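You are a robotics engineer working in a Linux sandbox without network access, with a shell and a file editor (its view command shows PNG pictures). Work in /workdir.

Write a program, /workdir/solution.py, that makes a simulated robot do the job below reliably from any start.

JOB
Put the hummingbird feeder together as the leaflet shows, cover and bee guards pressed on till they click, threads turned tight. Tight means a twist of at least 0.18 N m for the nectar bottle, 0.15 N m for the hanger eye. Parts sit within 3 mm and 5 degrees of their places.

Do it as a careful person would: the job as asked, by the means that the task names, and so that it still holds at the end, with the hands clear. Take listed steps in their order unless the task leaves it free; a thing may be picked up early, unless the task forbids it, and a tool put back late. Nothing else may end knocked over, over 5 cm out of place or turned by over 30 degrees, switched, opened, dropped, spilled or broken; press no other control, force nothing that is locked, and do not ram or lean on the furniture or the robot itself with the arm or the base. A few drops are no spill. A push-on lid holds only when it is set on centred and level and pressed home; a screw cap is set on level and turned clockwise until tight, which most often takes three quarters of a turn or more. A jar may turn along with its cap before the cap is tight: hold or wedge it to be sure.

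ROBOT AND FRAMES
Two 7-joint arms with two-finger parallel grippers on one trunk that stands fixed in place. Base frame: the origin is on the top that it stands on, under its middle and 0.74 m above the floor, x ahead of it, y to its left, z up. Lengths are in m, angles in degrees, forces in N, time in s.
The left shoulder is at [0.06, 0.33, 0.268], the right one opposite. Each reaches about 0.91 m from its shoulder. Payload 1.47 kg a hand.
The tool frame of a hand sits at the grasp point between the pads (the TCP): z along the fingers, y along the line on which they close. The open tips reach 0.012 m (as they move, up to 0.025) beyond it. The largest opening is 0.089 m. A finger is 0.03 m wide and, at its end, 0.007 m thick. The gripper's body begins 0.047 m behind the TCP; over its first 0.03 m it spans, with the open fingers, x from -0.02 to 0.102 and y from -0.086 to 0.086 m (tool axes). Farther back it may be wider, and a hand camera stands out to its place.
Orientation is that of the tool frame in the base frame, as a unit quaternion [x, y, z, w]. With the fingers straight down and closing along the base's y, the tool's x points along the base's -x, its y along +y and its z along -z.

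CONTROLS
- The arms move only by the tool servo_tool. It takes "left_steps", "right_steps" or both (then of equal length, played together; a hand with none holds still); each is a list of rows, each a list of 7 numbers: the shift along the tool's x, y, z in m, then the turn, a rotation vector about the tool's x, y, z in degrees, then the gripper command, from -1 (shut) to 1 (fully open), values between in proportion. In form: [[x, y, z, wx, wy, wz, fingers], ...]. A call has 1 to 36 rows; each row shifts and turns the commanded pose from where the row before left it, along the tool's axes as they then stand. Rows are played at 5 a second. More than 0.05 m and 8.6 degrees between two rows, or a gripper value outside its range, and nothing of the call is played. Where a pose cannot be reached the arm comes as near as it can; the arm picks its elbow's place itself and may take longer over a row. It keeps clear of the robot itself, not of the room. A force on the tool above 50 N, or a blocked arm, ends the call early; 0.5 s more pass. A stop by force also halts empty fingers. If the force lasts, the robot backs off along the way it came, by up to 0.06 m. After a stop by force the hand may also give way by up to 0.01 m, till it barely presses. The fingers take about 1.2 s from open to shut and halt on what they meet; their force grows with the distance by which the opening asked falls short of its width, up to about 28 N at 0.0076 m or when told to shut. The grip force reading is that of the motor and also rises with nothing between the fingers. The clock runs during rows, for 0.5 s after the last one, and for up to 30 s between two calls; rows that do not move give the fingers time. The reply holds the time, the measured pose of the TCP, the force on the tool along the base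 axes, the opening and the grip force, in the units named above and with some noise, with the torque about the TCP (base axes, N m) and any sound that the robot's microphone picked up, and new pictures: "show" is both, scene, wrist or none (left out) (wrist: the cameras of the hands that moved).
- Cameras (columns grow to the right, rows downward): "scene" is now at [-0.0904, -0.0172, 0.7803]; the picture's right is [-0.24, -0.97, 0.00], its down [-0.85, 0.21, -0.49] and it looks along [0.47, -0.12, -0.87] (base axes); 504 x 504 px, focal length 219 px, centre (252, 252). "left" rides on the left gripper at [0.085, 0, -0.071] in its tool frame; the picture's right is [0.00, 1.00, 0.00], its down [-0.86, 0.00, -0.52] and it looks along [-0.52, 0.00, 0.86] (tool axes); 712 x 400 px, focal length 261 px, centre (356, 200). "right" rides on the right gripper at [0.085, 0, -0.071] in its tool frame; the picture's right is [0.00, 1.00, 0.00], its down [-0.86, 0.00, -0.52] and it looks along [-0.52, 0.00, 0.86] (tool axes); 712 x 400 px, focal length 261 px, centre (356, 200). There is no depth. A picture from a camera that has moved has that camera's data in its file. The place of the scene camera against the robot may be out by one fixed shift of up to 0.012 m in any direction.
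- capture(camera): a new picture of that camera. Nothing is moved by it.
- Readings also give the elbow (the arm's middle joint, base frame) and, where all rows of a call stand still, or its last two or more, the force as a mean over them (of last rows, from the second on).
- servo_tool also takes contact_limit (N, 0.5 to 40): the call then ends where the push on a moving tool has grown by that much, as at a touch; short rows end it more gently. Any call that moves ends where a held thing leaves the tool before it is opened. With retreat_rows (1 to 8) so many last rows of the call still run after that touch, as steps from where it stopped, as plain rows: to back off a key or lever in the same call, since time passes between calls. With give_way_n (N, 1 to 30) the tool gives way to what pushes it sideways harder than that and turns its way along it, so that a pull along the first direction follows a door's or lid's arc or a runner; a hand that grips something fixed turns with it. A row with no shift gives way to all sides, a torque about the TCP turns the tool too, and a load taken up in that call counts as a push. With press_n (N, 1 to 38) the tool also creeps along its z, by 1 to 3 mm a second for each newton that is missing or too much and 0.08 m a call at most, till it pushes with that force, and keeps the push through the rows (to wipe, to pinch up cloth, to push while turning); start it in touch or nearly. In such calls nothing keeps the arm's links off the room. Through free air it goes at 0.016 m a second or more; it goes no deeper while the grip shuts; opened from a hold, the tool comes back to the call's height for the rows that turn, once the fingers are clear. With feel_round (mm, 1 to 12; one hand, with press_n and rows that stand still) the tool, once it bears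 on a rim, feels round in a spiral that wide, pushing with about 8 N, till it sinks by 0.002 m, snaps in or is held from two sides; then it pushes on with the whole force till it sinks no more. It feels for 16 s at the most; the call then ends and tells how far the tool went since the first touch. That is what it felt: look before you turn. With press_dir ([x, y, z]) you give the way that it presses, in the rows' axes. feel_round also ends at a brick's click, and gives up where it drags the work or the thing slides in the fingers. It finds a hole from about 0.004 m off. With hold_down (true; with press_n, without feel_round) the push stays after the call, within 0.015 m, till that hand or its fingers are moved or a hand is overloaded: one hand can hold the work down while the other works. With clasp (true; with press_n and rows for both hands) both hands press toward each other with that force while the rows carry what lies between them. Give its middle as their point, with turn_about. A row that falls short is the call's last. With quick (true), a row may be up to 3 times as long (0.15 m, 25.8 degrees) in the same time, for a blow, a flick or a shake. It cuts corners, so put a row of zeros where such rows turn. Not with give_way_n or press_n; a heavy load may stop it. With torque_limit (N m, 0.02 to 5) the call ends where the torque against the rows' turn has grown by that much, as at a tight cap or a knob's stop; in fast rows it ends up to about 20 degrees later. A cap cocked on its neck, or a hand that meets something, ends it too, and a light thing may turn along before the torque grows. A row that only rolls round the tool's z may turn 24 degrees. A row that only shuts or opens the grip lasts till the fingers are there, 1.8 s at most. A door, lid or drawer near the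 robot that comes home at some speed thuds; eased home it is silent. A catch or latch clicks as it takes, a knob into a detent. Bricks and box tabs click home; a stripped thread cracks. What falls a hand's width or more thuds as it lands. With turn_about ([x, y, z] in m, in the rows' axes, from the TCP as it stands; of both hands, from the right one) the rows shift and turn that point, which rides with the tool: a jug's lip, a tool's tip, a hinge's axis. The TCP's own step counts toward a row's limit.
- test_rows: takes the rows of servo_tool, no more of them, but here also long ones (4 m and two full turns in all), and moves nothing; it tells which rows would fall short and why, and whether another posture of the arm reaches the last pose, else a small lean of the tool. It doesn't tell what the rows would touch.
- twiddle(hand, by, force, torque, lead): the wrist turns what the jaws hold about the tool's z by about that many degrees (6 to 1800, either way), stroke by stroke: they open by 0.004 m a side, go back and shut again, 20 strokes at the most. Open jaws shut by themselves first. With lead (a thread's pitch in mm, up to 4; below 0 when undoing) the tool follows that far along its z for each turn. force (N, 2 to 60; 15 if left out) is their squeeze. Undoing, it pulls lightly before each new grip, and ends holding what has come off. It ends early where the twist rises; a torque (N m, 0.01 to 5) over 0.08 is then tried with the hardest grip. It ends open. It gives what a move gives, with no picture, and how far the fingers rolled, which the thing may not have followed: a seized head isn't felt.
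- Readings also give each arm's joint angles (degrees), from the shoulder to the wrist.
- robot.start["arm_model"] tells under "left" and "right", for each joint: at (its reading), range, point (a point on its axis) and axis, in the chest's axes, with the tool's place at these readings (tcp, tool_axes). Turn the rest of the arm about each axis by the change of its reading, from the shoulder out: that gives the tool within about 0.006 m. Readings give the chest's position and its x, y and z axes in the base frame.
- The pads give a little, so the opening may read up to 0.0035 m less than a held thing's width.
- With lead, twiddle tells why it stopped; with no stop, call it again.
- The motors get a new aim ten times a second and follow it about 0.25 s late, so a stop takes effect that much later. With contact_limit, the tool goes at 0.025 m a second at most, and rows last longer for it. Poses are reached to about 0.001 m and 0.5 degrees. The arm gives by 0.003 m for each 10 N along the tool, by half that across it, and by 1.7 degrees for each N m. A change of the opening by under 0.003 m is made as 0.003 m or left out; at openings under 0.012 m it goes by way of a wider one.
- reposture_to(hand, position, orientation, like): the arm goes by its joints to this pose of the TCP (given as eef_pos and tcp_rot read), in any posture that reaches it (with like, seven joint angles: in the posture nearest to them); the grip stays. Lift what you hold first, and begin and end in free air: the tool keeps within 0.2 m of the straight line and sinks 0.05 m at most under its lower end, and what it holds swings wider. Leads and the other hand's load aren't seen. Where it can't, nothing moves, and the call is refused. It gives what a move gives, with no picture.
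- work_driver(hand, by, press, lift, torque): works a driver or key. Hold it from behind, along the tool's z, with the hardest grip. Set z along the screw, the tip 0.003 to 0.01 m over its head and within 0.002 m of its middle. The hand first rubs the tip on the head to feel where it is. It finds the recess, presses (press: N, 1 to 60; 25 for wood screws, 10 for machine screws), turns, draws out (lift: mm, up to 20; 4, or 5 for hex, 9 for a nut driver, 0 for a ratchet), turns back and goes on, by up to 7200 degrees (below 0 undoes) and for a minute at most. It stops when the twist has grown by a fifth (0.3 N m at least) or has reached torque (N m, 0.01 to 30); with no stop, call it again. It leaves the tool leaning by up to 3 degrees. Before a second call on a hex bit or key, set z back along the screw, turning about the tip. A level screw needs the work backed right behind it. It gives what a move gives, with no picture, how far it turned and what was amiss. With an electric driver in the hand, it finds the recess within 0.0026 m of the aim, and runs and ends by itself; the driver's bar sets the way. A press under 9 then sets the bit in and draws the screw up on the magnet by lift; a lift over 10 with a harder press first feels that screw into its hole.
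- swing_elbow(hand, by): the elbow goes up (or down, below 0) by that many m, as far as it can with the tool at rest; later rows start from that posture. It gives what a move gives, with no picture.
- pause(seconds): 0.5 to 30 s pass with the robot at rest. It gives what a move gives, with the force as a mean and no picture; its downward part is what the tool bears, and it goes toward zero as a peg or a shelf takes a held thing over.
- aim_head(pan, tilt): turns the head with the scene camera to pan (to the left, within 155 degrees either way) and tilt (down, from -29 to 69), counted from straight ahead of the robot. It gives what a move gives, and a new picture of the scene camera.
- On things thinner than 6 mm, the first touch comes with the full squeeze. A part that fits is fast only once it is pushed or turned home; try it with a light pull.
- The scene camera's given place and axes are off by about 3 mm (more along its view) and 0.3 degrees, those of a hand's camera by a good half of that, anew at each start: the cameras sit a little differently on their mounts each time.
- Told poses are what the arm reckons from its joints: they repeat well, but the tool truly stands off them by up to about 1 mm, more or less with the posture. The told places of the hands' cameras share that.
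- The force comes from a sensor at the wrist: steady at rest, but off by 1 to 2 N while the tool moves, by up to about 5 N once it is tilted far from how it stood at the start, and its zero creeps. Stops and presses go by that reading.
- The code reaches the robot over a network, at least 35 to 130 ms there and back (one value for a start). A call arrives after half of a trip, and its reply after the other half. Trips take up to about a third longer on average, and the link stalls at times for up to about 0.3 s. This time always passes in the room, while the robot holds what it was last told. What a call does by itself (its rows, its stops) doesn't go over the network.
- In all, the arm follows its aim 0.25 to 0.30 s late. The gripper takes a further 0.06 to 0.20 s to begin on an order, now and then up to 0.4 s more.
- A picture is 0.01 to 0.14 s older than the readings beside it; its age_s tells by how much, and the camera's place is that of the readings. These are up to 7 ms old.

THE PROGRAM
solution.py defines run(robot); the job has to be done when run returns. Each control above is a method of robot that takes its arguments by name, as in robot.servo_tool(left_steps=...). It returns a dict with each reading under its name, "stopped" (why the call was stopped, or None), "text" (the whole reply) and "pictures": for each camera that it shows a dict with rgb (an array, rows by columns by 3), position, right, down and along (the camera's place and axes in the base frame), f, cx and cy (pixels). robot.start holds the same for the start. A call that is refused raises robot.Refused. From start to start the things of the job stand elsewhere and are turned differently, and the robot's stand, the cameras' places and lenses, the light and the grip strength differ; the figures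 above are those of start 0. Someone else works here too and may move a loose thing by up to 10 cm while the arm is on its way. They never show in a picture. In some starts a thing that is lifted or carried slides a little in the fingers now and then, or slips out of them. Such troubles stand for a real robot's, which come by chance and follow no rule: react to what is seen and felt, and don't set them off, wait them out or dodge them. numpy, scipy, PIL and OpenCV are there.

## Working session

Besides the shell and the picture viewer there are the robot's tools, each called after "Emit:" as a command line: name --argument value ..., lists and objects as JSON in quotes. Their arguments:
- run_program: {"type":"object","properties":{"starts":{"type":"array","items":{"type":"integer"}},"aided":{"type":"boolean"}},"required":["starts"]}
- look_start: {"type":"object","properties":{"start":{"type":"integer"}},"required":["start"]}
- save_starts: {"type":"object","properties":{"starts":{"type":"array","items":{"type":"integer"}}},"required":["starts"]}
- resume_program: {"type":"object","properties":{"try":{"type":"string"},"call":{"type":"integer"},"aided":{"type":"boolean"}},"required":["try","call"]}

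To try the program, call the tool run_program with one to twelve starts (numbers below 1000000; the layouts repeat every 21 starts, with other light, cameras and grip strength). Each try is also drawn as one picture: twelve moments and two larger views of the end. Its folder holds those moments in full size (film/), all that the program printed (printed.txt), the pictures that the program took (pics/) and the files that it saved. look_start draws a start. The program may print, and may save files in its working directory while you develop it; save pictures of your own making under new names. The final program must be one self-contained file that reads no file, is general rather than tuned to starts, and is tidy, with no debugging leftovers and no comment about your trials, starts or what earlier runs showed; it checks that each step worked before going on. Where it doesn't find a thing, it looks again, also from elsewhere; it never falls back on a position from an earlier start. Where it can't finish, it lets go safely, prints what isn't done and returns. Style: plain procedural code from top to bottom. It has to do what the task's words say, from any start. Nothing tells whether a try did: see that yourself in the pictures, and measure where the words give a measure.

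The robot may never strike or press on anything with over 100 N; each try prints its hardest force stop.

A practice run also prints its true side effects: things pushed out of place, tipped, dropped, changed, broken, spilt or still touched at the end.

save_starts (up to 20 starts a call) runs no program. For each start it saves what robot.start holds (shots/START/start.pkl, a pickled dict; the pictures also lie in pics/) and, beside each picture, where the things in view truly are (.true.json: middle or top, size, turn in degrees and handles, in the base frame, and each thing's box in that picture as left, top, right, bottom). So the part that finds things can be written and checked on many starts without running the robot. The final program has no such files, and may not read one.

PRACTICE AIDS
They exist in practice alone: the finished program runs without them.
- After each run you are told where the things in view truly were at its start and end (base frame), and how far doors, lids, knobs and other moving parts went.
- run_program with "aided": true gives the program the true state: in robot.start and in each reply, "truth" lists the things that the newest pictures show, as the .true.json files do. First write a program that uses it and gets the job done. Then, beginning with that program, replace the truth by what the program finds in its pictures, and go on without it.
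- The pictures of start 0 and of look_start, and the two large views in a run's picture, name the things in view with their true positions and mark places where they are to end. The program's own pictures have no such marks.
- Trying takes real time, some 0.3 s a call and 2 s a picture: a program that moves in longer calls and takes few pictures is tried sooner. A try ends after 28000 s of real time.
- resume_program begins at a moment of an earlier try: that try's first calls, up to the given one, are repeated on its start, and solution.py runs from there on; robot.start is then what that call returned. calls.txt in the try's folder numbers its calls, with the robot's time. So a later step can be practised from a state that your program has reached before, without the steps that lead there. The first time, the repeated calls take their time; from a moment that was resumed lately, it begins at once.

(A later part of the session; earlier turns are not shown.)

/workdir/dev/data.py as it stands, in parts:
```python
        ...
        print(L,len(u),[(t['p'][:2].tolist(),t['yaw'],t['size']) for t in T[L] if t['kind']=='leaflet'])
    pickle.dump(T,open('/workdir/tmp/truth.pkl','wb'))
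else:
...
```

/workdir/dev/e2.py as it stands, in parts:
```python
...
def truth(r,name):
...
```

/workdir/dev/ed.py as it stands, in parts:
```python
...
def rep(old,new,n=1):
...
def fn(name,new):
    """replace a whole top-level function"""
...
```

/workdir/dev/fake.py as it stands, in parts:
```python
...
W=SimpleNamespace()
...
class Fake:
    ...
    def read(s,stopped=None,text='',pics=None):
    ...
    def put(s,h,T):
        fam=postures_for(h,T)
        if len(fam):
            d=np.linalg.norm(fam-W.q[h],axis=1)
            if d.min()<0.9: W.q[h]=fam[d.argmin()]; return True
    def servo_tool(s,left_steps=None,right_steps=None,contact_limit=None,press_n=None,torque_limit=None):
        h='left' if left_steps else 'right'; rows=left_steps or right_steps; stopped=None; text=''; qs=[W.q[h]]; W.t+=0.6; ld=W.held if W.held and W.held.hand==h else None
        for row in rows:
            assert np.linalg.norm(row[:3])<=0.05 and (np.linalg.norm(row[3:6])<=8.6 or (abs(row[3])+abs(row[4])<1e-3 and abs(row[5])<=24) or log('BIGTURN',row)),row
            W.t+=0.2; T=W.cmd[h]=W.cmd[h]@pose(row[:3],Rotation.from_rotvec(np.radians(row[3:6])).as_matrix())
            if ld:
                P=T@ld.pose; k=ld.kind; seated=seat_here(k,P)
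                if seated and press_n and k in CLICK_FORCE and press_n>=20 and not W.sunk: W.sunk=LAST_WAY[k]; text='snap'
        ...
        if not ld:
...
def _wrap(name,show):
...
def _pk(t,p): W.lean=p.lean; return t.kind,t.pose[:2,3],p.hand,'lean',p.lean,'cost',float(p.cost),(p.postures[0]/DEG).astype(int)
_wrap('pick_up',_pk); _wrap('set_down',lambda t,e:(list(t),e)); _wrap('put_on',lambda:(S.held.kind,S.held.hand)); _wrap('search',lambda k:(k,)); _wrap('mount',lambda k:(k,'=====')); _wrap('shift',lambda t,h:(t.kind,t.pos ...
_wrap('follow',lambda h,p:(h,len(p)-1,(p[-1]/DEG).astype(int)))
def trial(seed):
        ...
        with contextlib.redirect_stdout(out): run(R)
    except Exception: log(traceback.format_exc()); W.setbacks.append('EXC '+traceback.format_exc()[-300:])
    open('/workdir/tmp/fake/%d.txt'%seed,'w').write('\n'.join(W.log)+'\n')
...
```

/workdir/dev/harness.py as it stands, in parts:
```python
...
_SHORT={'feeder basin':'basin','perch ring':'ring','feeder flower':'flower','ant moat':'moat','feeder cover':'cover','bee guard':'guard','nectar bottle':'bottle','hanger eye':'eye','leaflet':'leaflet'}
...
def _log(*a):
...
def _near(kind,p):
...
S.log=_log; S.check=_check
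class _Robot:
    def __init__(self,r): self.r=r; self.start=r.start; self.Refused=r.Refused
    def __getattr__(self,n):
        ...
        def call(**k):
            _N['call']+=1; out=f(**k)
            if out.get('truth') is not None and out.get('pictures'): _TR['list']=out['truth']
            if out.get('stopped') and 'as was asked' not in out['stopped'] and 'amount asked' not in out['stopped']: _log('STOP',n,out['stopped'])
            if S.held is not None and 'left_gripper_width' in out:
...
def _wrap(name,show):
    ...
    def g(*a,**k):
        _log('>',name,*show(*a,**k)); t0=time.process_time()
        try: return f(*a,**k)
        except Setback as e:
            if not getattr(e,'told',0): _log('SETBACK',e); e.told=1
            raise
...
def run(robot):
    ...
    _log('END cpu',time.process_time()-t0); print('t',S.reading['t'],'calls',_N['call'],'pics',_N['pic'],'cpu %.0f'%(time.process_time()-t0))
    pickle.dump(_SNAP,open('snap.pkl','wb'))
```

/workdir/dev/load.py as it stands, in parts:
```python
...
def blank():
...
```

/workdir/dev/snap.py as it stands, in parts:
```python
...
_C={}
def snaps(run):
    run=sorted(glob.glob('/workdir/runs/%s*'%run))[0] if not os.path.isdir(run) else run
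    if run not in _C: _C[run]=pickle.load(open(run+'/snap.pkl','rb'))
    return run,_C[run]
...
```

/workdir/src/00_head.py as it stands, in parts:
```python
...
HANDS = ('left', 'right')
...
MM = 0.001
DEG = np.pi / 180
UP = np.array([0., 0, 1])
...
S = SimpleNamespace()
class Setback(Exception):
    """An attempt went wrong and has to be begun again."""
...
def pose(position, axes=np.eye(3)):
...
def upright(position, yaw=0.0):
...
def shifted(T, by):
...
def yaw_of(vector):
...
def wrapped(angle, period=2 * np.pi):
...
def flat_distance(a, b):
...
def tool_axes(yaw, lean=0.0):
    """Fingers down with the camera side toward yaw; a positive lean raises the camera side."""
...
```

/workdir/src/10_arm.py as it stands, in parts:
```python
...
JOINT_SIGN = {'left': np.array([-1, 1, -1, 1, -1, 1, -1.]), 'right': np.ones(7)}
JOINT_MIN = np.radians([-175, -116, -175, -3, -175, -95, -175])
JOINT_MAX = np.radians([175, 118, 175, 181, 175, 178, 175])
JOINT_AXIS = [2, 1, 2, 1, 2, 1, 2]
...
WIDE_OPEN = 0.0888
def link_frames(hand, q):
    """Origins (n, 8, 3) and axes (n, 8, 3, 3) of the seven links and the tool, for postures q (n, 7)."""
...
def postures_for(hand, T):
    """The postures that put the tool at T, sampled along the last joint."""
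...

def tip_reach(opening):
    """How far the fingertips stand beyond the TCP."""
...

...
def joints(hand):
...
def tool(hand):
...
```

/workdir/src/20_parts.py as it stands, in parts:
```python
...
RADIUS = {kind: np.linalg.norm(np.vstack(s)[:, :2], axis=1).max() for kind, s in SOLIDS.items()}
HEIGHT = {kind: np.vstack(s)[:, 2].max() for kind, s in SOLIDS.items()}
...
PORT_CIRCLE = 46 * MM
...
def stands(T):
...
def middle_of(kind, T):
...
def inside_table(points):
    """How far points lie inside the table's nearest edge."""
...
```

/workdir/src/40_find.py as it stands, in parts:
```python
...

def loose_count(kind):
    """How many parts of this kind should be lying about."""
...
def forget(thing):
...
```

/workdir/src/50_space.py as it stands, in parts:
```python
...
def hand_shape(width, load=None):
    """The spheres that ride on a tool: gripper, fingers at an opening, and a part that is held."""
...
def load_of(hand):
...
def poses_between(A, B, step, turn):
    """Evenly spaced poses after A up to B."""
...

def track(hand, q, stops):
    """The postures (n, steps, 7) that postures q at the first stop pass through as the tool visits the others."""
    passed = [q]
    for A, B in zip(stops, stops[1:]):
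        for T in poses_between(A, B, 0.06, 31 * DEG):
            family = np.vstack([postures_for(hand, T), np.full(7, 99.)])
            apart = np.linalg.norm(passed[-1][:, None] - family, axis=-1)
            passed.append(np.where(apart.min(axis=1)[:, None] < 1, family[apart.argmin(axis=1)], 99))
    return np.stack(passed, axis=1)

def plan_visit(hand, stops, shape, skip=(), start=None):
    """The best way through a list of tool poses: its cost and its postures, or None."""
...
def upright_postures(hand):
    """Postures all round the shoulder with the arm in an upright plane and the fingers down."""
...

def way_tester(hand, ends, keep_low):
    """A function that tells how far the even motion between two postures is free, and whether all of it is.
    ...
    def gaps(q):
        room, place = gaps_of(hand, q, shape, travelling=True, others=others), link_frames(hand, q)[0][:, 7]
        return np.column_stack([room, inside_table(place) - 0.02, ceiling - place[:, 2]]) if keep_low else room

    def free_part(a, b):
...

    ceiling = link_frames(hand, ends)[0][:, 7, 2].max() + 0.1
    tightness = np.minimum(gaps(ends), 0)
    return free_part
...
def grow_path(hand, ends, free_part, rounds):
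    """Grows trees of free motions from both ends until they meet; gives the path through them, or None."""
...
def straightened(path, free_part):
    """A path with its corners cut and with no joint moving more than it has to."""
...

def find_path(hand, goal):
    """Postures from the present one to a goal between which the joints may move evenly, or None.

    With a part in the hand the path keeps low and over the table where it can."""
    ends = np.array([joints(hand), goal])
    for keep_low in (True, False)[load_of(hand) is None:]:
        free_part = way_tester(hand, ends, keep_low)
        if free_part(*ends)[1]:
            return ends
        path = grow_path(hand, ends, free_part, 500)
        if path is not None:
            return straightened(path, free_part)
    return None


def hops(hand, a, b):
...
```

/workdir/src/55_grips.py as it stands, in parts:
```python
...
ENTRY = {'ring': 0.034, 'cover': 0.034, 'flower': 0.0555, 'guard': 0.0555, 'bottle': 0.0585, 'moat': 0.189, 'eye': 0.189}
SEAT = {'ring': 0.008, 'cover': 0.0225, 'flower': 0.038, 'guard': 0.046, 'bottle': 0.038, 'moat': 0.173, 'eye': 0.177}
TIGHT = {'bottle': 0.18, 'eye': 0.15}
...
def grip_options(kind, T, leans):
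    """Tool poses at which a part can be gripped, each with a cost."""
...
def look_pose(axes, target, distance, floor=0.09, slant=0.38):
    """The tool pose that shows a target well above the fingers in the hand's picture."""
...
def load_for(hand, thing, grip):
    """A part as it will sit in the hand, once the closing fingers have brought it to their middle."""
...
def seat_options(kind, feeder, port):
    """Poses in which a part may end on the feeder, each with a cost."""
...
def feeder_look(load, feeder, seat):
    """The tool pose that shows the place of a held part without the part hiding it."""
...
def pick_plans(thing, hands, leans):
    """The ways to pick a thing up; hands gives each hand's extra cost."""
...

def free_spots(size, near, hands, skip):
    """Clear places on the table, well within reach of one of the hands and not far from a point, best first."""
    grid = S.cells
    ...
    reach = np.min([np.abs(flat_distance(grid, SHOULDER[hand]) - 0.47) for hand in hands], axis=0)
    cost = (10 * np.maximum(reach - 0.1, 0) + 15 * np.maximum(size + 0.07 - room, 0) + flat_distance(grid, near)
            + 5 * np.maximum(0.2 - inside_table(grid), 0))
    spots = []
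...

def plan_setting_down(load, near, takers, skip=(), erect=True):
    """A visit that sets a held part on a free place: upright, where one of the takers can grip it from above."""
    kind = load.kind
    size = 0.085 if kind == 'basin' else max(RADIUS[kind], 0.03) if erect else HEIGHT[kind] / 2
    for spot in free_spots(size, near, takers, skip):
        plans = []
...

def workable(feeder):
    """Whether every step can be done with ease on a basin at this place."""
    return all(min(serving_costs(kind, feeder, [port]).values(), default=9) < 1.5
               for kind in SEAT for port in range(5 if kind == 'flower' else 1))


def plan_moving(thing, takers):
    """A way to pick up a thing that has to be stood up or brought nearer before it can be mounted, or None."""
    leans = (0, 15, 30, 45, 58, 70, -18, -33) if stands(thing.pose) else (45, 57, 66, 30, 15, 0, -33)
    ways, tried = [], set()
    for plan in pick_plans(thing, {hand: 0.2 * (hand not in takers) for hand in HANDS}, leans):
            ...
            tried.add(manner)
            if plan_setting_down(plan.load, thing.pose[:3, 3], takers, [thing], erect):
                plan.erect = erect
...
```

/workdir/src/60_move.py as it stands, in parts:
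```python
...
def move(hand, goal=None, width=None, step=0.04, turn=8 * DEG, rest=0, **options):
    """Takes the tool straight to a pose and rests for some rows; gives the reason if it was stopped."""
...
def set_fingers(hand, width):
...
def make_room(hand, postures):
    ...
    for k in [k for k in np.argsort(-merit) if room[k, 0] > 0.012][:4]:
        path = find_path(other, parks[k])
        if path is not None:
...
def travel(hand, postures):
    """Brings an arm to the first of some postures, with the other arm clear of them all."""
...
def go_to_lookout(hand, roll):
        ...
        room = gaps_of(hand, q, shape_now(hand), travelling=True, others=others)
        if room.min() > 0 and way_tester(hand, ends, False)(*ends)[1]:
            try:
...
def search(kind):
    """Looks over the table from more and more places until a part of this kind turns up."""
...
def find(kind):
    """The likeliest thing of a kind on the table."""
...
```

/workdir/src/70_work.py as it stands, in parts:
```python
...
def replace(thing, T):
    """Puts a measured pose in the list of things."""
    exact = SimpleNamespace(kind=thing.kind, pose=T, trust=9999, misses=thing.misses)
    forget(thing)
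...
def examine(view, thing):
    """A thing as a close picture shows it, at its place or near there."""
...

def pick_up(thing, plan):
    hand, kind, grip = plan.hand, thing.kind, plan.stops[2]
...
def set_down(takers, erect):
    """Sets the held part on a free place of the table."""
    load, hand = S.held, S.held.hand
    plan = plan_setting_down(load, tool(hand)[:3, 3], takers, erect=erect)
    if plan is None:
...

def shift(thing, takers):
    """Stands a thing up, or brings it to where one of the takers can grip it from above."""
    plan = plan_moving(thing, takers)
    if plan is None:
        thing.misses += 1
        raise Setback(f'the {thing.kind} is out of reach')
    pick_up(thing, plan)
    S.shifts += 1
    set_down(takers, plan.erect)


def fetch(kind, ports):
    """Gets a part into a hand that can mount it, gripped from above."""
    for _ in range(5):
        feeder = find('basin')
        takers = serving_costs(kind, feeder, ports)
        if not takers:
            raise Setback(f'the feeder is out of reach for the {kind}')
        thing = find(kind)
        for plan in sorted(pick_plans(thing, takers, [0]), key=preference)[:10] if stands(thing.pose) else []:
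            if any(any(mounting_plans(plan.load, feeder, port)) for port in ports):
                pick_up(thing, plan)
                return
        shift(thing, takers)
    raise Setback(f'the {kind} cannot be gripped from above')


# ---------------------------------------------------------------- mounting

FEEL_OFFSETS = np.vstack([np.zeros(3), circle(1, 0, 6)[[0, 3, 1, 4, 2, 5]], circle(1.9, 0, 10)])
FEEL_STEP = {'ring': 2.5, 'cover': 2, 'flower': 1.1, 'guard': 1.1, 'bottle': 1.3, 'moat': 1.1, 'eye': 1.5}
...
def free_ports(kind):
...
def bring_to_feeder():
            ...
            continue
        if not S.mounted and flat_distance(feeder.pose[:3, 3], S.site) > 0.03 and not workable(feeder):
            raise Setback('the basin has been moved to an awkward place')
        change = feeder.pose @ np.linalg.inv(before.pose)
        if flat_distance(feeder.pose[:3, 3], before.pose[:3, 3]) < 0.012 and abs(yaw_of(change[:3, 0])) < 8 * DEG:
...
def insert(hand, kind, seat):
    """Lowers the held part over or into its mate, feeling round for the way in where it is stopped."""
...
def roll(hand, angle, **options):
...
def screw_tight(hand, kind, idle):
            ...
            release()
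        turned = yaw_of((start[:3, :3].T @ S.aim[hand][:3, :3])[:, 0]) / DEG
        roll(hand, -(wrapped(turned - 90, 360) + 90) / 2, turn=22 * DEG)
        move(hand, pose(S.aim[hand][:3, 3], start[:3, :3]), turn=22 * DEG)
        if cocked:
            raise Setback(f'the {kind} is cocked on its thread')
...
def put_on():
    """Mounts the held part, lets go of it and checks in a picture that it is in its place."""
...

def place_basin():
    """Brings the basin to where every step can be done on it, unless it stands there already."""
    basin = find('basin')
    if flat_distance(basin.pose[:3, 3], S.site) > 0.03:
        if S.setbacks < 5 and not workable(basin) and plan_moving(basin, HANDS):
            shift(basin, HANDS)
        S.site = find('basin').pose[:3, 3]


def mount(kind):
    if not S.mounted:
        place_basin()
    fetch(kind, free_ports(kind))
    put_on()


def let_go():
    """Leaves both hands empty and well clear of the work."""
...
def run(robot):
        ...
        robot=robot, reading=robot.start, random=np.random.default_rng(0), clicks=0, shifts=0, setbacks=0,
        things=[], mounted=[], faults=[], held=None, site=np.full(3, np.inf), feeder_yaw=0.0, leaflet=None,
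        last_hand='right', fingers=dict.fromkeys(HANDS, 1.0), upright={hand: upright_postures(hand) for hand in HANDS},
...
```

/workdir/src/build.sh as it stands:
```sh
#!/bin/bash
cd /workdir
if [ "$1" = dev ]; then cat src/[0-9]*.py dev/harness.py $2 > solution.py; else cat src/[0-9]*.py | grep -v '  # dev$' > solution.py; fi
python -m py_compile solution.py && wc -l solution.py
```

```bash
cd /workdir; python - <<'EOF'
import sys; sys.path.insert(0,'dev')
from ed import *
rep('''def tip_reach(opening):''','''def steered(hand, q, T):
    """The postures that the least joint motion takes postures q (n, 7) to with the tool at T; 99 where it fails."""
    for left in (3, 2, 1, 0):
        P, R = link_frames(hand, q)
        error = np.hstack([(T[:3, 3] - P[:, 7]) / 0.3, np.cross(R[:, 7], T[:3, :3], axisa=1, axisb=0).sum(axis=1) / 2])
        missed = np.abs(error).max(axis=1) > 0.003
        if not left or not missed.any():
            return np.where(missed[:, None], 99, q)
        axes = R[:, np.arange(7), :, JOINT_AXIS].transpose(1, 0, 2) * JOINT_SIGN[hand][:, None]
        J = np.concatenate([np.cross(axes, P[:, 7:] - P[:, :7]) / 0.3, axes], axis=2)
        q = q + (J @ np.linalg.solve(J.transpose(0, 2, 1) @ J + 0.001 * np.eye(6), error[..., None]))[..., 0]


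def tip_reach(opening):''')
fn('track','''
def track(hand, q, stops):
    """The postures (n, steps, 7) that postures q at the first stop pass through as the tool visits the others."""
    passed = [q]
    for A, B in zip(stops, stops[1:]):
        for T in poses_between(A, B, 0.06, 31 * DEG):
            passed.append(steered(hand, passed[-1], T))
    return np.stack(passed, axis=1)
''')
fn('find_path','''
def find_path(hand, goal):
    """Postures from the present one to a goal between which the joints may move evenly, or None.

    With a part in the hand the path keeps low and over the table where it can."""
    ends = np.array([joints(hand), goal])
    for headroom in (0.1, 0.25, None) if load_of(hand) else (None, None):
        free_part = way_tester(hand, ends, headroom)
        if free_part(*ends)[1]:
            return ends
        path = grow_path(hand, ends, free_part, 400)
        if path is not None:
            return straightened(path, free_part)
    return None
''')
rep("def way_tester(hand, ends, keep_low):","def way_tester(hand, ends, headroom=None):")
rep("""    Near the two ends of a journey the way may be as tight as it is there.\"\"\"""","""    Near the two ends of a journey the way may be as tight as it is there. With a headroom, the tool has to stay over
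    the table and may rise only by so much above the higher end.\"\"\"""")
rep("""        return np.column_stack([room, inside_table(place) - 0.02, ceiling - place[:, 2]]) if keep_low else room
""","""        return np.column_stack([room, inside_table(place) - 0.02, top + headroom - place[:, 2]]) if headroom else room
""")
rep("    ceiling = link_frames(hand, ends)[0][:, 7, 2].max() + 0.1\n","    top = link_frames(hand, ends)[0][:, 7, 2].max()\n")
rep("way_tester(hand, ends, False)(*ends)[1]","way_tester(hand, ends)(*ends)[1]")

fn('mounting_plans','''
def mounting_plans(load, feeder, port, gone=()):
    """The visits to the feeder that put a held part in its place, once some things are gone from the table."""
    for seat in seat_options(load.kind, feeder.pose, port):
        end = seat @ np.linalg.inv(load.pose)
        if load.kind in ('flower', 'guard') and abs(end[:3, 1] @ (seat - feeder.pose)[:3, 3]) > 0.37 * PORT_CIRCLE:
            continue
        for look in feeder_look(load, feeder, seat):
            stops = [look, shifted(end, (ENTRY[load.kind] - SEAT[load.kind] + 0.03) * UP), end]
            if load.kind in TIGHT:
                stops += [end @ upright([0, 0, 0], turn * DEG) for turn in (110, 215)]
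            plan = plan_visit(load.hand, stops, hand_shape(load.opened, load), [feeder, *gone])
            if plan:
                plan.seat, plan.port = seat, port
                yield plan
''')
fn('serving_costs','''
def serving_costs(kind, feeder, ports, gone, enough=0.5):
    """For each hand that can put this kind of part on the feeder, what that costs; a low enough cost ends the search."""
    part = SimpleNamespace(kind=kind, pose=np.eye(4))
    grips = [option.tool for option in grip_options(kind, part.pose, [0])[:2 if kind == 'ring' else 1]]
    costs = {}
    for hand, port, grip in product(HANDS, ports, grips):
        plans = mounting_plans(load_for(hand, part, grip), feeder, port, gone)
        while costs.get(hand, 9) > enough and (plan := next(plans, None)):
            costs[hand] = min(plan.cost, costs.get(hand, 9))
    return costs
''')
fn('workable','''
def workable(feeder):
    """Whether every step can be done with ease on a basin at this place."""
    for step, kind in enumerate(SEAT):
        gone = [thing for thing in S.things if thing.kind in list(SEAT)[:step + (kind != 'flower')]]
        for port in range(5 if kind == 'flower' else 1):
            if min(serving_costs(kind, feeder, [port], gone, 1.5).values(), default=9) > 1.5:
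                return False
    return True
''')
rep('''def plan_setting_down(load, near, takers, skip=(), erect=True):
    """A visit that sets a held part on a free place: upright, where one of the takers can grip it from above."""
    kind = load.kind
''','''def plan_setting_down(load, takers, skip, erect):
    """A visit that sets a held part on a free place near the feeder's, where one of the takers can grip it well."""
    kind = load.kind
''')
rep("for spot in free_spots(size, near, takers, skip):","for spot in free_spots(size, takers, skip):")
rep('''def free_spots(size, near, hands, skip):
    """Clear places on the table, well within reach of one of the hands and not far from a point, best first."""''','''def free_spots(size, hands, skip):
    """Clear places on the table, well within reach of one of the hands and not far from the feeder, best first."""''')
rep("flat_distance(grid, near)\n","flat_distance(grid, S.site)\n")
rep("plan_setting_down(plan.load, thing.pose[:3, 3], takers, [thing], erect)","plan_setting_down(plan.load, takers, [thing], erect)")
rep("plan_setting_down(load, tool(hand)[:3, 3], takers, erect=erect)","plan_setting_down(load, takers, [], erect)")
rep("""        if not S.mounted and flat_distance(feeder.pose[:3, 3], S.site) > 0.03 and not workable(feeder):
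            raise Setback('the basin has been moved to an awkward place')
""","""        if not S.mounted and S.setbacks < 3 and not workable(feeder):
            raise Setback('the basin stands in an awkward place')
""")
fn('place_basin','''
def place_basin():
    """Brings the basin to where every step can be done on it, unless it stands there already."""
    basin = find('basin')
    if not workable(basin) and plan_moving(basin, HANDS):
        shift(basin, HANDS)
''')
fn('mount','''
def mount(kind):
    S.site = find('basin').pose[:3, 3]
    if not S.mounted:
        place_basin()
    fetch(kind, free_ports(kind))
    put_on()
''')
rep(" site=np.full(3, np.inf),"," site=np.zeros(3),")
fn('shift','''
def shift(thing, takers):
    """Stands a thing up or brings it to where one of the takers can grip it from above; gives whether it could."""
    plan = plan_moving(thing, takers)
    if plan:
        pick_up(thing, plan)
        S.shifts += 1
        set_down(takers, plan.erect)
    return plan is not None


def clear_round(thing):
    """Takes away one of the loose parts that crowd a thing."""
    def apart(other):
        return flat_distance(middle_of(other.kind, other.pose), middle_of(thing.kind, thing.pose)) - RADIUS[other.kind]

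    movable = [other for other in S.things if other is not thing and not (other.kind == 'basin' and S.mounted)]
    for other in sorted(movable, key=lambda other: apart(other) - HEIGHT[other.kind] * stands(other.pose))[:3]:
        if apart(other) < 0.2 and shift(other, HANDS):
            return
    raise Setback(f'the {thing.kind} is out of reach')
''')
fn('fetch','''
def fetch(kind, ports):
    """Gets a part into a hand that can mount it, gripped from above."""
    for _ in range(6):
        feeder, thing = find('basin'), find(kind)
        takers = serving_costs(kind, feeder, ports, [thing])
        if not takers:
            clear_round(feeder)
            continue
        for plan in sorted(pick_plans(thing, takers, [0]), key=preference)[:10] if stands(thing.pose) else []:
            if any(any(mounting_plans(plan.load, feeder, port, [thing])) for port in ports):
                pick_up(thing, plan)
                return
        if not shift(thing, takers):
            thing.misses += 1
            if find(kind) is thing and not look_closer(thing):
                clear_round(thing)
    raise Setback(f'the {kind} cannot be gripped from above')
''')
fn('place_basin','''
def place_basin():
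    """Brings the basin to where every step can be done on it, unless it stands there already."""
    basin = find('basin')
    if not workable(basin):
        shift(basin, HANDS)
''')
rep('''def pick_up(thing, plan):''','''def look_closer(thing):
    """Measures a thing that has only been seen from afar; gives whether that was done."""
    if thing.trust < EXACT:
        target, plans = middle_of(thing.kind, thing.pose), []
        for hand, yaw, lean, distance in product(HANDS, np.arange(0, 360, 30), (0, 30, 60), (0.22, 0.34)):
            stop = look_pose(tool_axes(yaw * DEG, lean * DEG), target, distance, 0.15)
            plans.append(plan_visit(hand, [stop], hand_shape(WIDE_OPEN)))
            if plans[-1]:
                plans[-1].cost += lean / 30 + 5 * distance
        for plan in sorted(filter(None, plans), key=preference)[:1]:
            set_fingers(plan.hand, WIDE_OPEN)
            travel(plan.hand, plan.postures)
            return examine(look(plan.hand), thing) is not None
        forget(thing)
        return True
    return False


def pick_up(thing, plan):''')
rep("trust=9999,","trust=EXACT,")
rep('''def loose_count(kind):''','''EXACT = 9999


def loose_count(kind):''')
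s=open('dev/fake.py').read()
a=s.index("        fam=postures_for(h,T)"); b=s.index("    def servo_tool")
s=s[:a]+"""        q=steered(h,W.q[h][None],T)[0]
        if (q>JOINT_MIN).all() and (q<JOINT_MAX).all(): W.q[h]=q; return True
"""+s[b:]
s=s.replace("_wrap('recover',lambda:())","_wrap('recover',lambda:()); _wrap('clear_round',lambda t:(t.kind,)); _wrap('look_closer',lambda t:(t.kind,))")
open('dev/fake.py','w').write(s)
import pickle, numpy as np
T=pickle.load(open('tmp/truth.pkl','rb'))
for L,p in ((2,(-0.01,0.22)),(9,(0.065,0.10)),(8,(0.62,0.2)),(13,(0.3,0.1))):
    if sum(t['kind']=='guard' for t in T[L])<5: T[L].append(dict(kind='guard',p=np.array([*p,0.007]),yaw=0,size=None))
pickle.dump(T,open('tmp/truth.pkl','wb'))
EOF
cd dev; timeout 575 python fake.py 0:21 | cut -c1-260
```

```text
0 FAIL n=12 t=525 cpu=22 high=0.23 shifts=3 search=0  {"EXC 3])+abs(row[4])<1e-3 and abs(row[5])<=24) or log('BIGTURN',row)),row\n           ^^^^^^^^^^^^^^^^^^^^^^^^^^^^^^^^^^^^^^^^^^^^^^^^^^^^^^^^^^^^^^^^^^^^^^^^^^^^^^^^^^^^^^^^^^^^^^^^^^^^^^^^^^^^^^^^^^^^^^^
1 FAIL n=12 t=470 cpu=19 high=0.22 shifts=1 search=0  {"EXC ])+abs(row[4])<1e-3 and abs(row[5])<=24) or log('BIGTURN',row)),row\n           ^^^^^^^^^^^^^^^^^^^^^^^^^^^^^^^^^^^^^^^^^^^^^^^^^^^^^^^^^^^^^^^^^^^^^^^^^^^^^^^^^^^^^^^^^^^^^^^^^^^^^^^^^^^^^^^^^^^^^^^^
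2 FAIL n=12 t=506 cpu=23 high=0.24 shifts=2 search=0  {"EXC +abs(row[4])<1e-3 and abs(row[5])<=24) or log('BIGTURN',row)),row\n           ^^^^^^^^^^^^^^^^^^^^^^^^^^^^^^^^^^^^^^^^^^^^^^^^^^^^^^^^^^^^^^^^^^^^^^^^^^^^^^^^^^^^^^^^^^^^^^^^^^^^^^^^^^^^^^^^^^^^^^^^^^
3 FAIL n=12 t=560 cpu=24 high=0.23 shifts=4 search=0 {'wall': -0.004} {'the flower needs another grip': 1, "EXC +abs(row[4])<1e-3 and abs(row[5])<=24) or log('BIGTURN',row)),row\n           ^^^^^^^^^^^^^^^^^^^^^^^^^^^^^^^^^^^^^^^^^^^^^^^^^^^^^^^^^^^^^^^^^^^^^^
4 FAIL n=12 t=543 cpu=38 high=0.51 shifts=3 search=0  {"EXC )+abs(row[4])<1e-3 and abs(row[5])<=24) or log('BIGTURN',row)),row\n           ^^^^^^^^^^^^^^^^^^^^^^^^^^^^^^^^^^^^^^^^^^^^^^^^^^^^^^^^^^^^^^^^^^^^^^^^^^^^^^^^^^^^^^^^^^^^^^^^^^^^^^^^^^^^^^^^^^^^^^^^^
5 FAIL n=12 t=497 cpu=20 high=0.22 shifts=3 search=0  {"EXC [3])+abs(row[4])<1e-3 and abs(row[5])<=24) or log('BIGTURN',row)),row\n           ^^^^^^^^^^^^^^^^^^^^^^^^^^^^^^^^^^^^^^^^^^^^^^^^^^^^^^^^^^^^^^^^^^^^^^^^^^^^^^^^^^^^^^^^^^^^^^^^^^^^^^^^^^^^^^^^^^^^^^
6 FAIL n=12 t=519 cpu=25 high=0.22 shifts=3 search=0  {"EXC +abs(row[4])<1e-3 and abs(row[5])<=24) or log('BIGTURN',row)),row\n           ^^^^^^^^^^^^^^^^^^^^^^^^^^^^^^^^^^^^^^^^^^^^^^^^^^^^^^^^^^^^^^^^^^^^^^^^^^^^^^^^^^^^^^^^^^^^^^^^^^^^^^^^^^^^^^^^^^^^^^^^^^
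7 FAIL n=12 t=479 cpu=24 high=0.23 shifts=1 search=0  {"EXC +abs(row[4])<1e-3 and abs(row[5])<=24) or log('BIGTURN',row)),row\n           ^^^^^^^^^^^^^^^^^^^^^^^^^^^^^^^^^^^^^^^^^^^^^^^^^^^^^^^^^^^^^^^^^^^^^^^^^^^^^^^^^^^^^^^^^^^^^^^^^^^^^^^^^^^^^^^^^^^^^^^^^^
8 FAIL n=12 t=503 cpu=22 high=0.24 shifts=2 search=0  {"EXC )+abs(row[4])<1e-3 and abs(row[5])<=24) or log('BIGTURN',row)),row\n           ^^^^^^^^^^^^^^^^^^^^^^^^^^^^^^^^^^^^^^^^^^^^^^^^^^^^^^^^^^^^^^^^^^^^^^^^^^^^^^^^^^^^^^^^^^^^^^^^^^^^^^^^^^^^^^^^^^^^^^^^^
9 FAIL n=12 t=513 cpu=19 high=0.24 shifts=3 search=0  {"EXC ])+abs(row[4])<1e-3 and abs(row[5])<=24) or log('BIGTURN',row)),row\n           ^^^^^^^^^^^^^^^^^^^^^^^^^^^^^^^^^^^^^^^^^^^^^^^^^^^^^^^^^^^^^^^^^^^^^^^^^^^^^^^^^^^^^^^^^^^^^^^^^^^^^^^^^^^^^^^^^^^^^^^^
10 FAIL n=12 t=542 cpu=32 high=0.33 shifts=3 search=0 {'other': -0.005} {'the bottle needs another grip': 1, "EXC ])+abs(row[4])<1e-3 and abs(row[5])<=24) or log('BIGTURN',row)),row\n           ^^^^^^^^^^^^^^^^^^^^^^^^^^^^^^^^^^^^^^^^^^^^^^^^^^^^^^^^^^^^^^^^^^
11 FAIL n=12 t=458 cpu=16 high=0.22 shifts=1 search=0  {"EXC +abs(row[4])<1e-3 and abs(row[5])<=24) or log('BIGTURN',row)),row\n           ^^^^^^^^^^^^^^^^^^^^^^^^^^^^^^^^^^^^^^^^^^^^^^^^^^^^^^^^^^^^^^^^^^^^^^^^^^^^^^^^^^^^^^^^^^^^^^^^^^^^^^^^^^^^^^^^^^^^^^^^^
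12 FAIL n=12 t=543 cpu=24 high=0.23 shifts=3 search=0  {"EXC ])+abs(row[4])<1e-3 and abs(row[5])<=24) or log('BIGTURN',row)),row\n           ^^^^^^^^^^^^^^^^^^^^^^^^^^^^^^^^^^^^^^^^^^^^^^^^^^^^^^^^^^^^^^^^^^^^^^^^^^^^^^^^^^^^^^^^^^^^^^^^^^^^^^^^^^^^^^^^^^^^^^^
13 FAIL n=12 t=515 cpu=28 high=0.22 shifts=5 search=0  {'no place to set the bottle down': 1, "EXC +abs(row[4])<1e-3 and abs(row[5])<=24) or log('BIGTURN',row)),row\n           ^^^^^^^^^^^^^^^^^^^^^^^^^^^^^^^^^^^^^^^^^^^^^^^^^^^^^^^^^^^^^^^^^^^^^^^^^^^^^^^^^^^
14 FAIL n=12 t=453 cpu=14 high=0.22 shifts=1 search=0  {"EXC )+abs(row[4])<1e-3 and abs(row[5])<=24) or log('BIGTURN',row)),row\n           ^^^^^^^^^^^^^^^^^^^^^^^^^^^^^^^^^^^^^^^^^^^^^^^^^^^^^^^^^^^^^^^^^^^^^^^^^^^^^^^^^^^^^^^^^^^^^^^^^^^^^^^^^^^^^^^^^^^^^^^^
15 FAIL n=12 t=506 cpu=24 high=0.37 shifts=2 search=0  {"EXC )+abs(row[4])<1e-3 and abs(row[5])<=24) or log('BIGTURN',row)),row\n           ^^^^^^^^^^^^^^^^^^^^^^^^^^^^^^^^^^^^^^^^^^^^^^^^^^^^^^^^^^^^^^^^^^^^^^^^^^^^^^^^^^^^^^^^^^^^^^^^^^^^^^^^^^^^^^^^^^^^^^^^
16 FAIL n=12 t=566 cpu=26 high=0.23 shifts=3 search=0  {"EXC +abs(row[4])<1e-3 and abs(row[5])<=24) or log('BIGTURN',row)),row\n           ^^^^^^^^^^^^^^^^^^^^^^^^^^^^^^^^^^^^^^^^^^^^^^^^^^^^^^^^^^^^^^^^^^^^^^^^^^^^^^^^^^^^^^^^^^^^^^^^^^^^^^^^^^^^^^^^^^^^^^^^^
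17 FAIL n=12 t=493 cpu=22 high=0.28 shifts=2 search=0  {"EXC +abs(row[4])<1e-3 and abs(row[5])<=24) or log('BIGTURN',row)),row\n           ^^^^^^^^^^^^^^^^^^^^^^^^^^^^^^^^^^^^^^^^^^^^^^^^^^^^^^^^^^^^^^^^^^^^^^^^^^^^^^^^^^^^^^^^^^^^^^^^^^^^^^^^^^^^^^^^^^^^^^^^^
18 FAIL n=12 t=462 cpu=17 high=0.22 shifts=1 search=0  {"EXC +abs(row[4])<1e-3 and abs(row[5])<=24) or log('BIGTURN',row)),row\n           ^^^^^^^^^^^^^^^^^^^^^^^^^^^^^^^^^^^^^^^^^^^^^^^^^^^^^^^^^^^^^^^^^^^^^^^^^^^^^^^^^^^^^^^^^^^^^^^^^^^^^^^^^^^^^^^^^^^^^^^^^
19 FAIL n=12 t=576 cpu=38 high=0.38 shifts=3 search=0  {'the ring cannot be mounted with this grip': 1, "EXC +abs(row[4])<1e-3 and abs(row[5])<=24) or log('BIGTURN',row)),row\n           ^^^^^^^^^^^^^^^^^^^^^^^^^^^^^^^^^^^^^^^^^^^^^^^^^^^^^^^^^^^^^^^^^^^^^^^^^
20 FAIL n=12 t=529 cpu=35 high=0.73 shifts=2 search=0  {"EXC +abs(row[4])<1e-3 and abs(row[5])<=24) or log('BIGTURN',row)),row\n           ^^^^^^^^^^^^^^^^^^^^^^^^^^^^^^^^^^^^^^^^^^^^^^^^^^^^^^^^^^^^^^^^^^^^^^^^^^^^^^^^^^^^^^^^^^^^^^^^^^^^^^^^^^^^^^^^^^^^^^^^^
```

```bash
cd /workdir; python - <<'EOF'
import sys; sys.path.insert(0,'dev')
from ed import *
rep("""        turned = yaw_of((start[:3, :3].T @ S.aim[hand][:3, :3])[:, 0]) / DEG
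        roll(hand, -(wrapped(turned - 90, 360) + 90) / 2, turn=22 * DEG)
        move(hand, pose(S.aim[hand][:3, 3], start[:3, :3]), turn=22 * DEG)
""","""        turned = wrapped(yaw_of(start[:3, :3].T @ S.aim[hand][:3, 0]) / DEG - 90, 360) + 90
        for _ in range(2):
            roll(hand, -turned / 2, turn=22 * DEG)
        move(hand, pose(S.aim[hand][:3, 3], start[:3, :3]))
""")
rep("missed = np.abs(error).max(axis=1) > 0.003","missed = np.abs(error).max(axis=1) > (0.001 if left else 0.01)")
s=open('dev/fake.py').read()
s=s.replace("W.setbacks.append('EXC '+traceback.format_exc()[-300:])","W.setbacks.append('EXC '+traceback.format_exc().strip().split('\\n')[-1][:80])")
open('dev/fake.py','w').write(s)
EOF
cd dev; timeout 575 python fake.py 0:21 | cut -c1-200
```

```text
0 ok n=15 t=710 cpu=30 high=0.27 shifts=5 search=0  
1 ok n=15 t=615 cpu=20 high=0.27 shifts=2 search=0  
2 ok n=15 t=700 cpu=29 high=0.27 shifts=5 search=0  
3 ok n=15 t=717 cpu=27 high=0.27 shifts=5 search=0 {'wall': -0.004} {'the flower needs another grip': 1}
4 ok n=15 t=694 cpu=45 high=0.53 shifts=5 search=0  {'no free way for the right arm': 1}
5 ok n=15 t=672 cpu=26 high=0.27 shifts=5 search=0  
6 ok n=15 t=705 cpu=37 high=0.27 shifts=5 search=0  
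7 ok n=15 t=640 cpu=29 high=0.27 shifts=2 search=0  
8 ok n=15 t=673 cpu=26 high=0.31 shifts=4 search=0  
9 ok n=15 t=671 cpu=25 high=0.27 shifts=4 search=0  
10 ok n=15 t=704 cpu=42 high=0.37 shifts=4 search=0 {'other': -0.005} {'the bottle needs another grip': 1}
11 ok n=15 t=619 cpu=21 high=0.27 shifts=2 search=0  
12 ok n=15 t=724 cpu=33 high=0.32 shifts=5 search=0  
13 ok n=15 t=685 cpu=41 high=0.33 shifts=7 search=0  {'no place to set the bottle down': 1}
14 ok n=15 t=604 cpu=20 high=0.27 shifts=2 search=0  
15 ok n=15 t=654 cpu=33 high=0.40 shifts=3 search=0  
16 ok n=15 t=738 cpu=41 high=0.36 shifts=4 search=0 {'fixed': -0.003} 
17 ok n=15 t=648 cpu=27 high=0.28 shifts=3 search=0  
18 ok n=15 t=622 cpu=23 high=0.28 shifts=2 search=0  
19 ok n=15 t=734 cpu=47 high=0.46 shifts=4 search=0  {'the ring cannot be mounted with this grip': 1}
20 ok n=15 t=678 cpu=39 high=0.73 shifts=3 search=0  
```

```bash
cd /workdir; python - <<'EOF'
import sys; sys.path.insert(0,'dev')
from ed import *
rep("""_TR['list']=out['truth']
""","""_TR['list']=out['truth']; _news()
            if 'left_joint angles' in out: _CALLS.append((n,k,{a:b for a,b in out.items() if a not in('pictures','truth')}))
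""")
rep("class _Robot:","""_CALLS=[]; _KNOWN=[]
def _news():
    b=_near('basin',np.zeros(3))
    for t in _TR['list']:
        k=_SHORT.get(t['name']); p=np.array(t['centre'])
        if k is None or any(k==a and np.linalg.norm(p-q)<0.006 for a,q in _KNOWN): continue
        if S.held is not None and k==S.held.kind and np.linalg.norm(p-tool(S.held.hand)[:3,3])<0.12: continue
        _KNOWN.append((k,p)); on=b is not None and k!='basin' and flat_distance(p,b['centre'])<0.05 and (t.get('tilt') or 0)<3
        if getattr(S,'begun',0) and not on: _log('NEW',k,p/MM,'tilt',t.get('tilt'))
class _Robot:""")
rep("_log('>',name,*show(*a,**k)); t0=time.process_time()","_log('>',name,*show(*a,**k)); S.begun=getattr(S,'begun',0) or name=='mount'")
rep("pickle.dump(_SNAP,open('snap.pkl','wb'))","pickle.dump(_SNAP,open('snap.pkl','wb')); pickle.dump(_CALLS,open('calls.pkl','wb'))")
rep("_wrap('recover',lambda:());","_wrap('recover',lambda:()); _wrap('clear_round',lambda t:(t.kind,)); _wrap('look_closer',lambda t:(t.kind,t.pose[:2,3]));")
rep("""_log('SETBACK',e); e.told=1""","""_log('SETBACK',e); e.told=1; _SNAP.append(dict(n=-1,state={a:copy.deepcopy(b) for a,b in vars(S).items() if a not in('robot','log','check','upright','reading')},reading={a:b for a,b in S.reading.items() if a!='pictures'}))""")
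s=open('dev/snap.py').read()
s=s.replace("_C[run]=pickle.load(open(run+'/snap.pkl','rb'))","a=pickle.load(open(run+'/snap.pkl','rb')); _C[run]=[x for x in a if x['n']>0]; _C[run,'sb']=[x for x in a if x['n']<0]")
s+='''def at_setback(run,k):
    r,s=snaps(run); x=_C[r,'sb'][k]; blank(); vars(S).update(copy.deepcopy(x['state'])); S.reading=x['reading']; S.check=lambda *a:None; S.upright={h:upright_postures(h) for h in HANDS}
'''
open('dev/snap.py','w').write(s)
EOF
src/build.sh dev; cd dev; nohup python fake.py 21:121 > ../tmp/fake_a.txt 2>&1 &
```

```text
2154 solution.py
```

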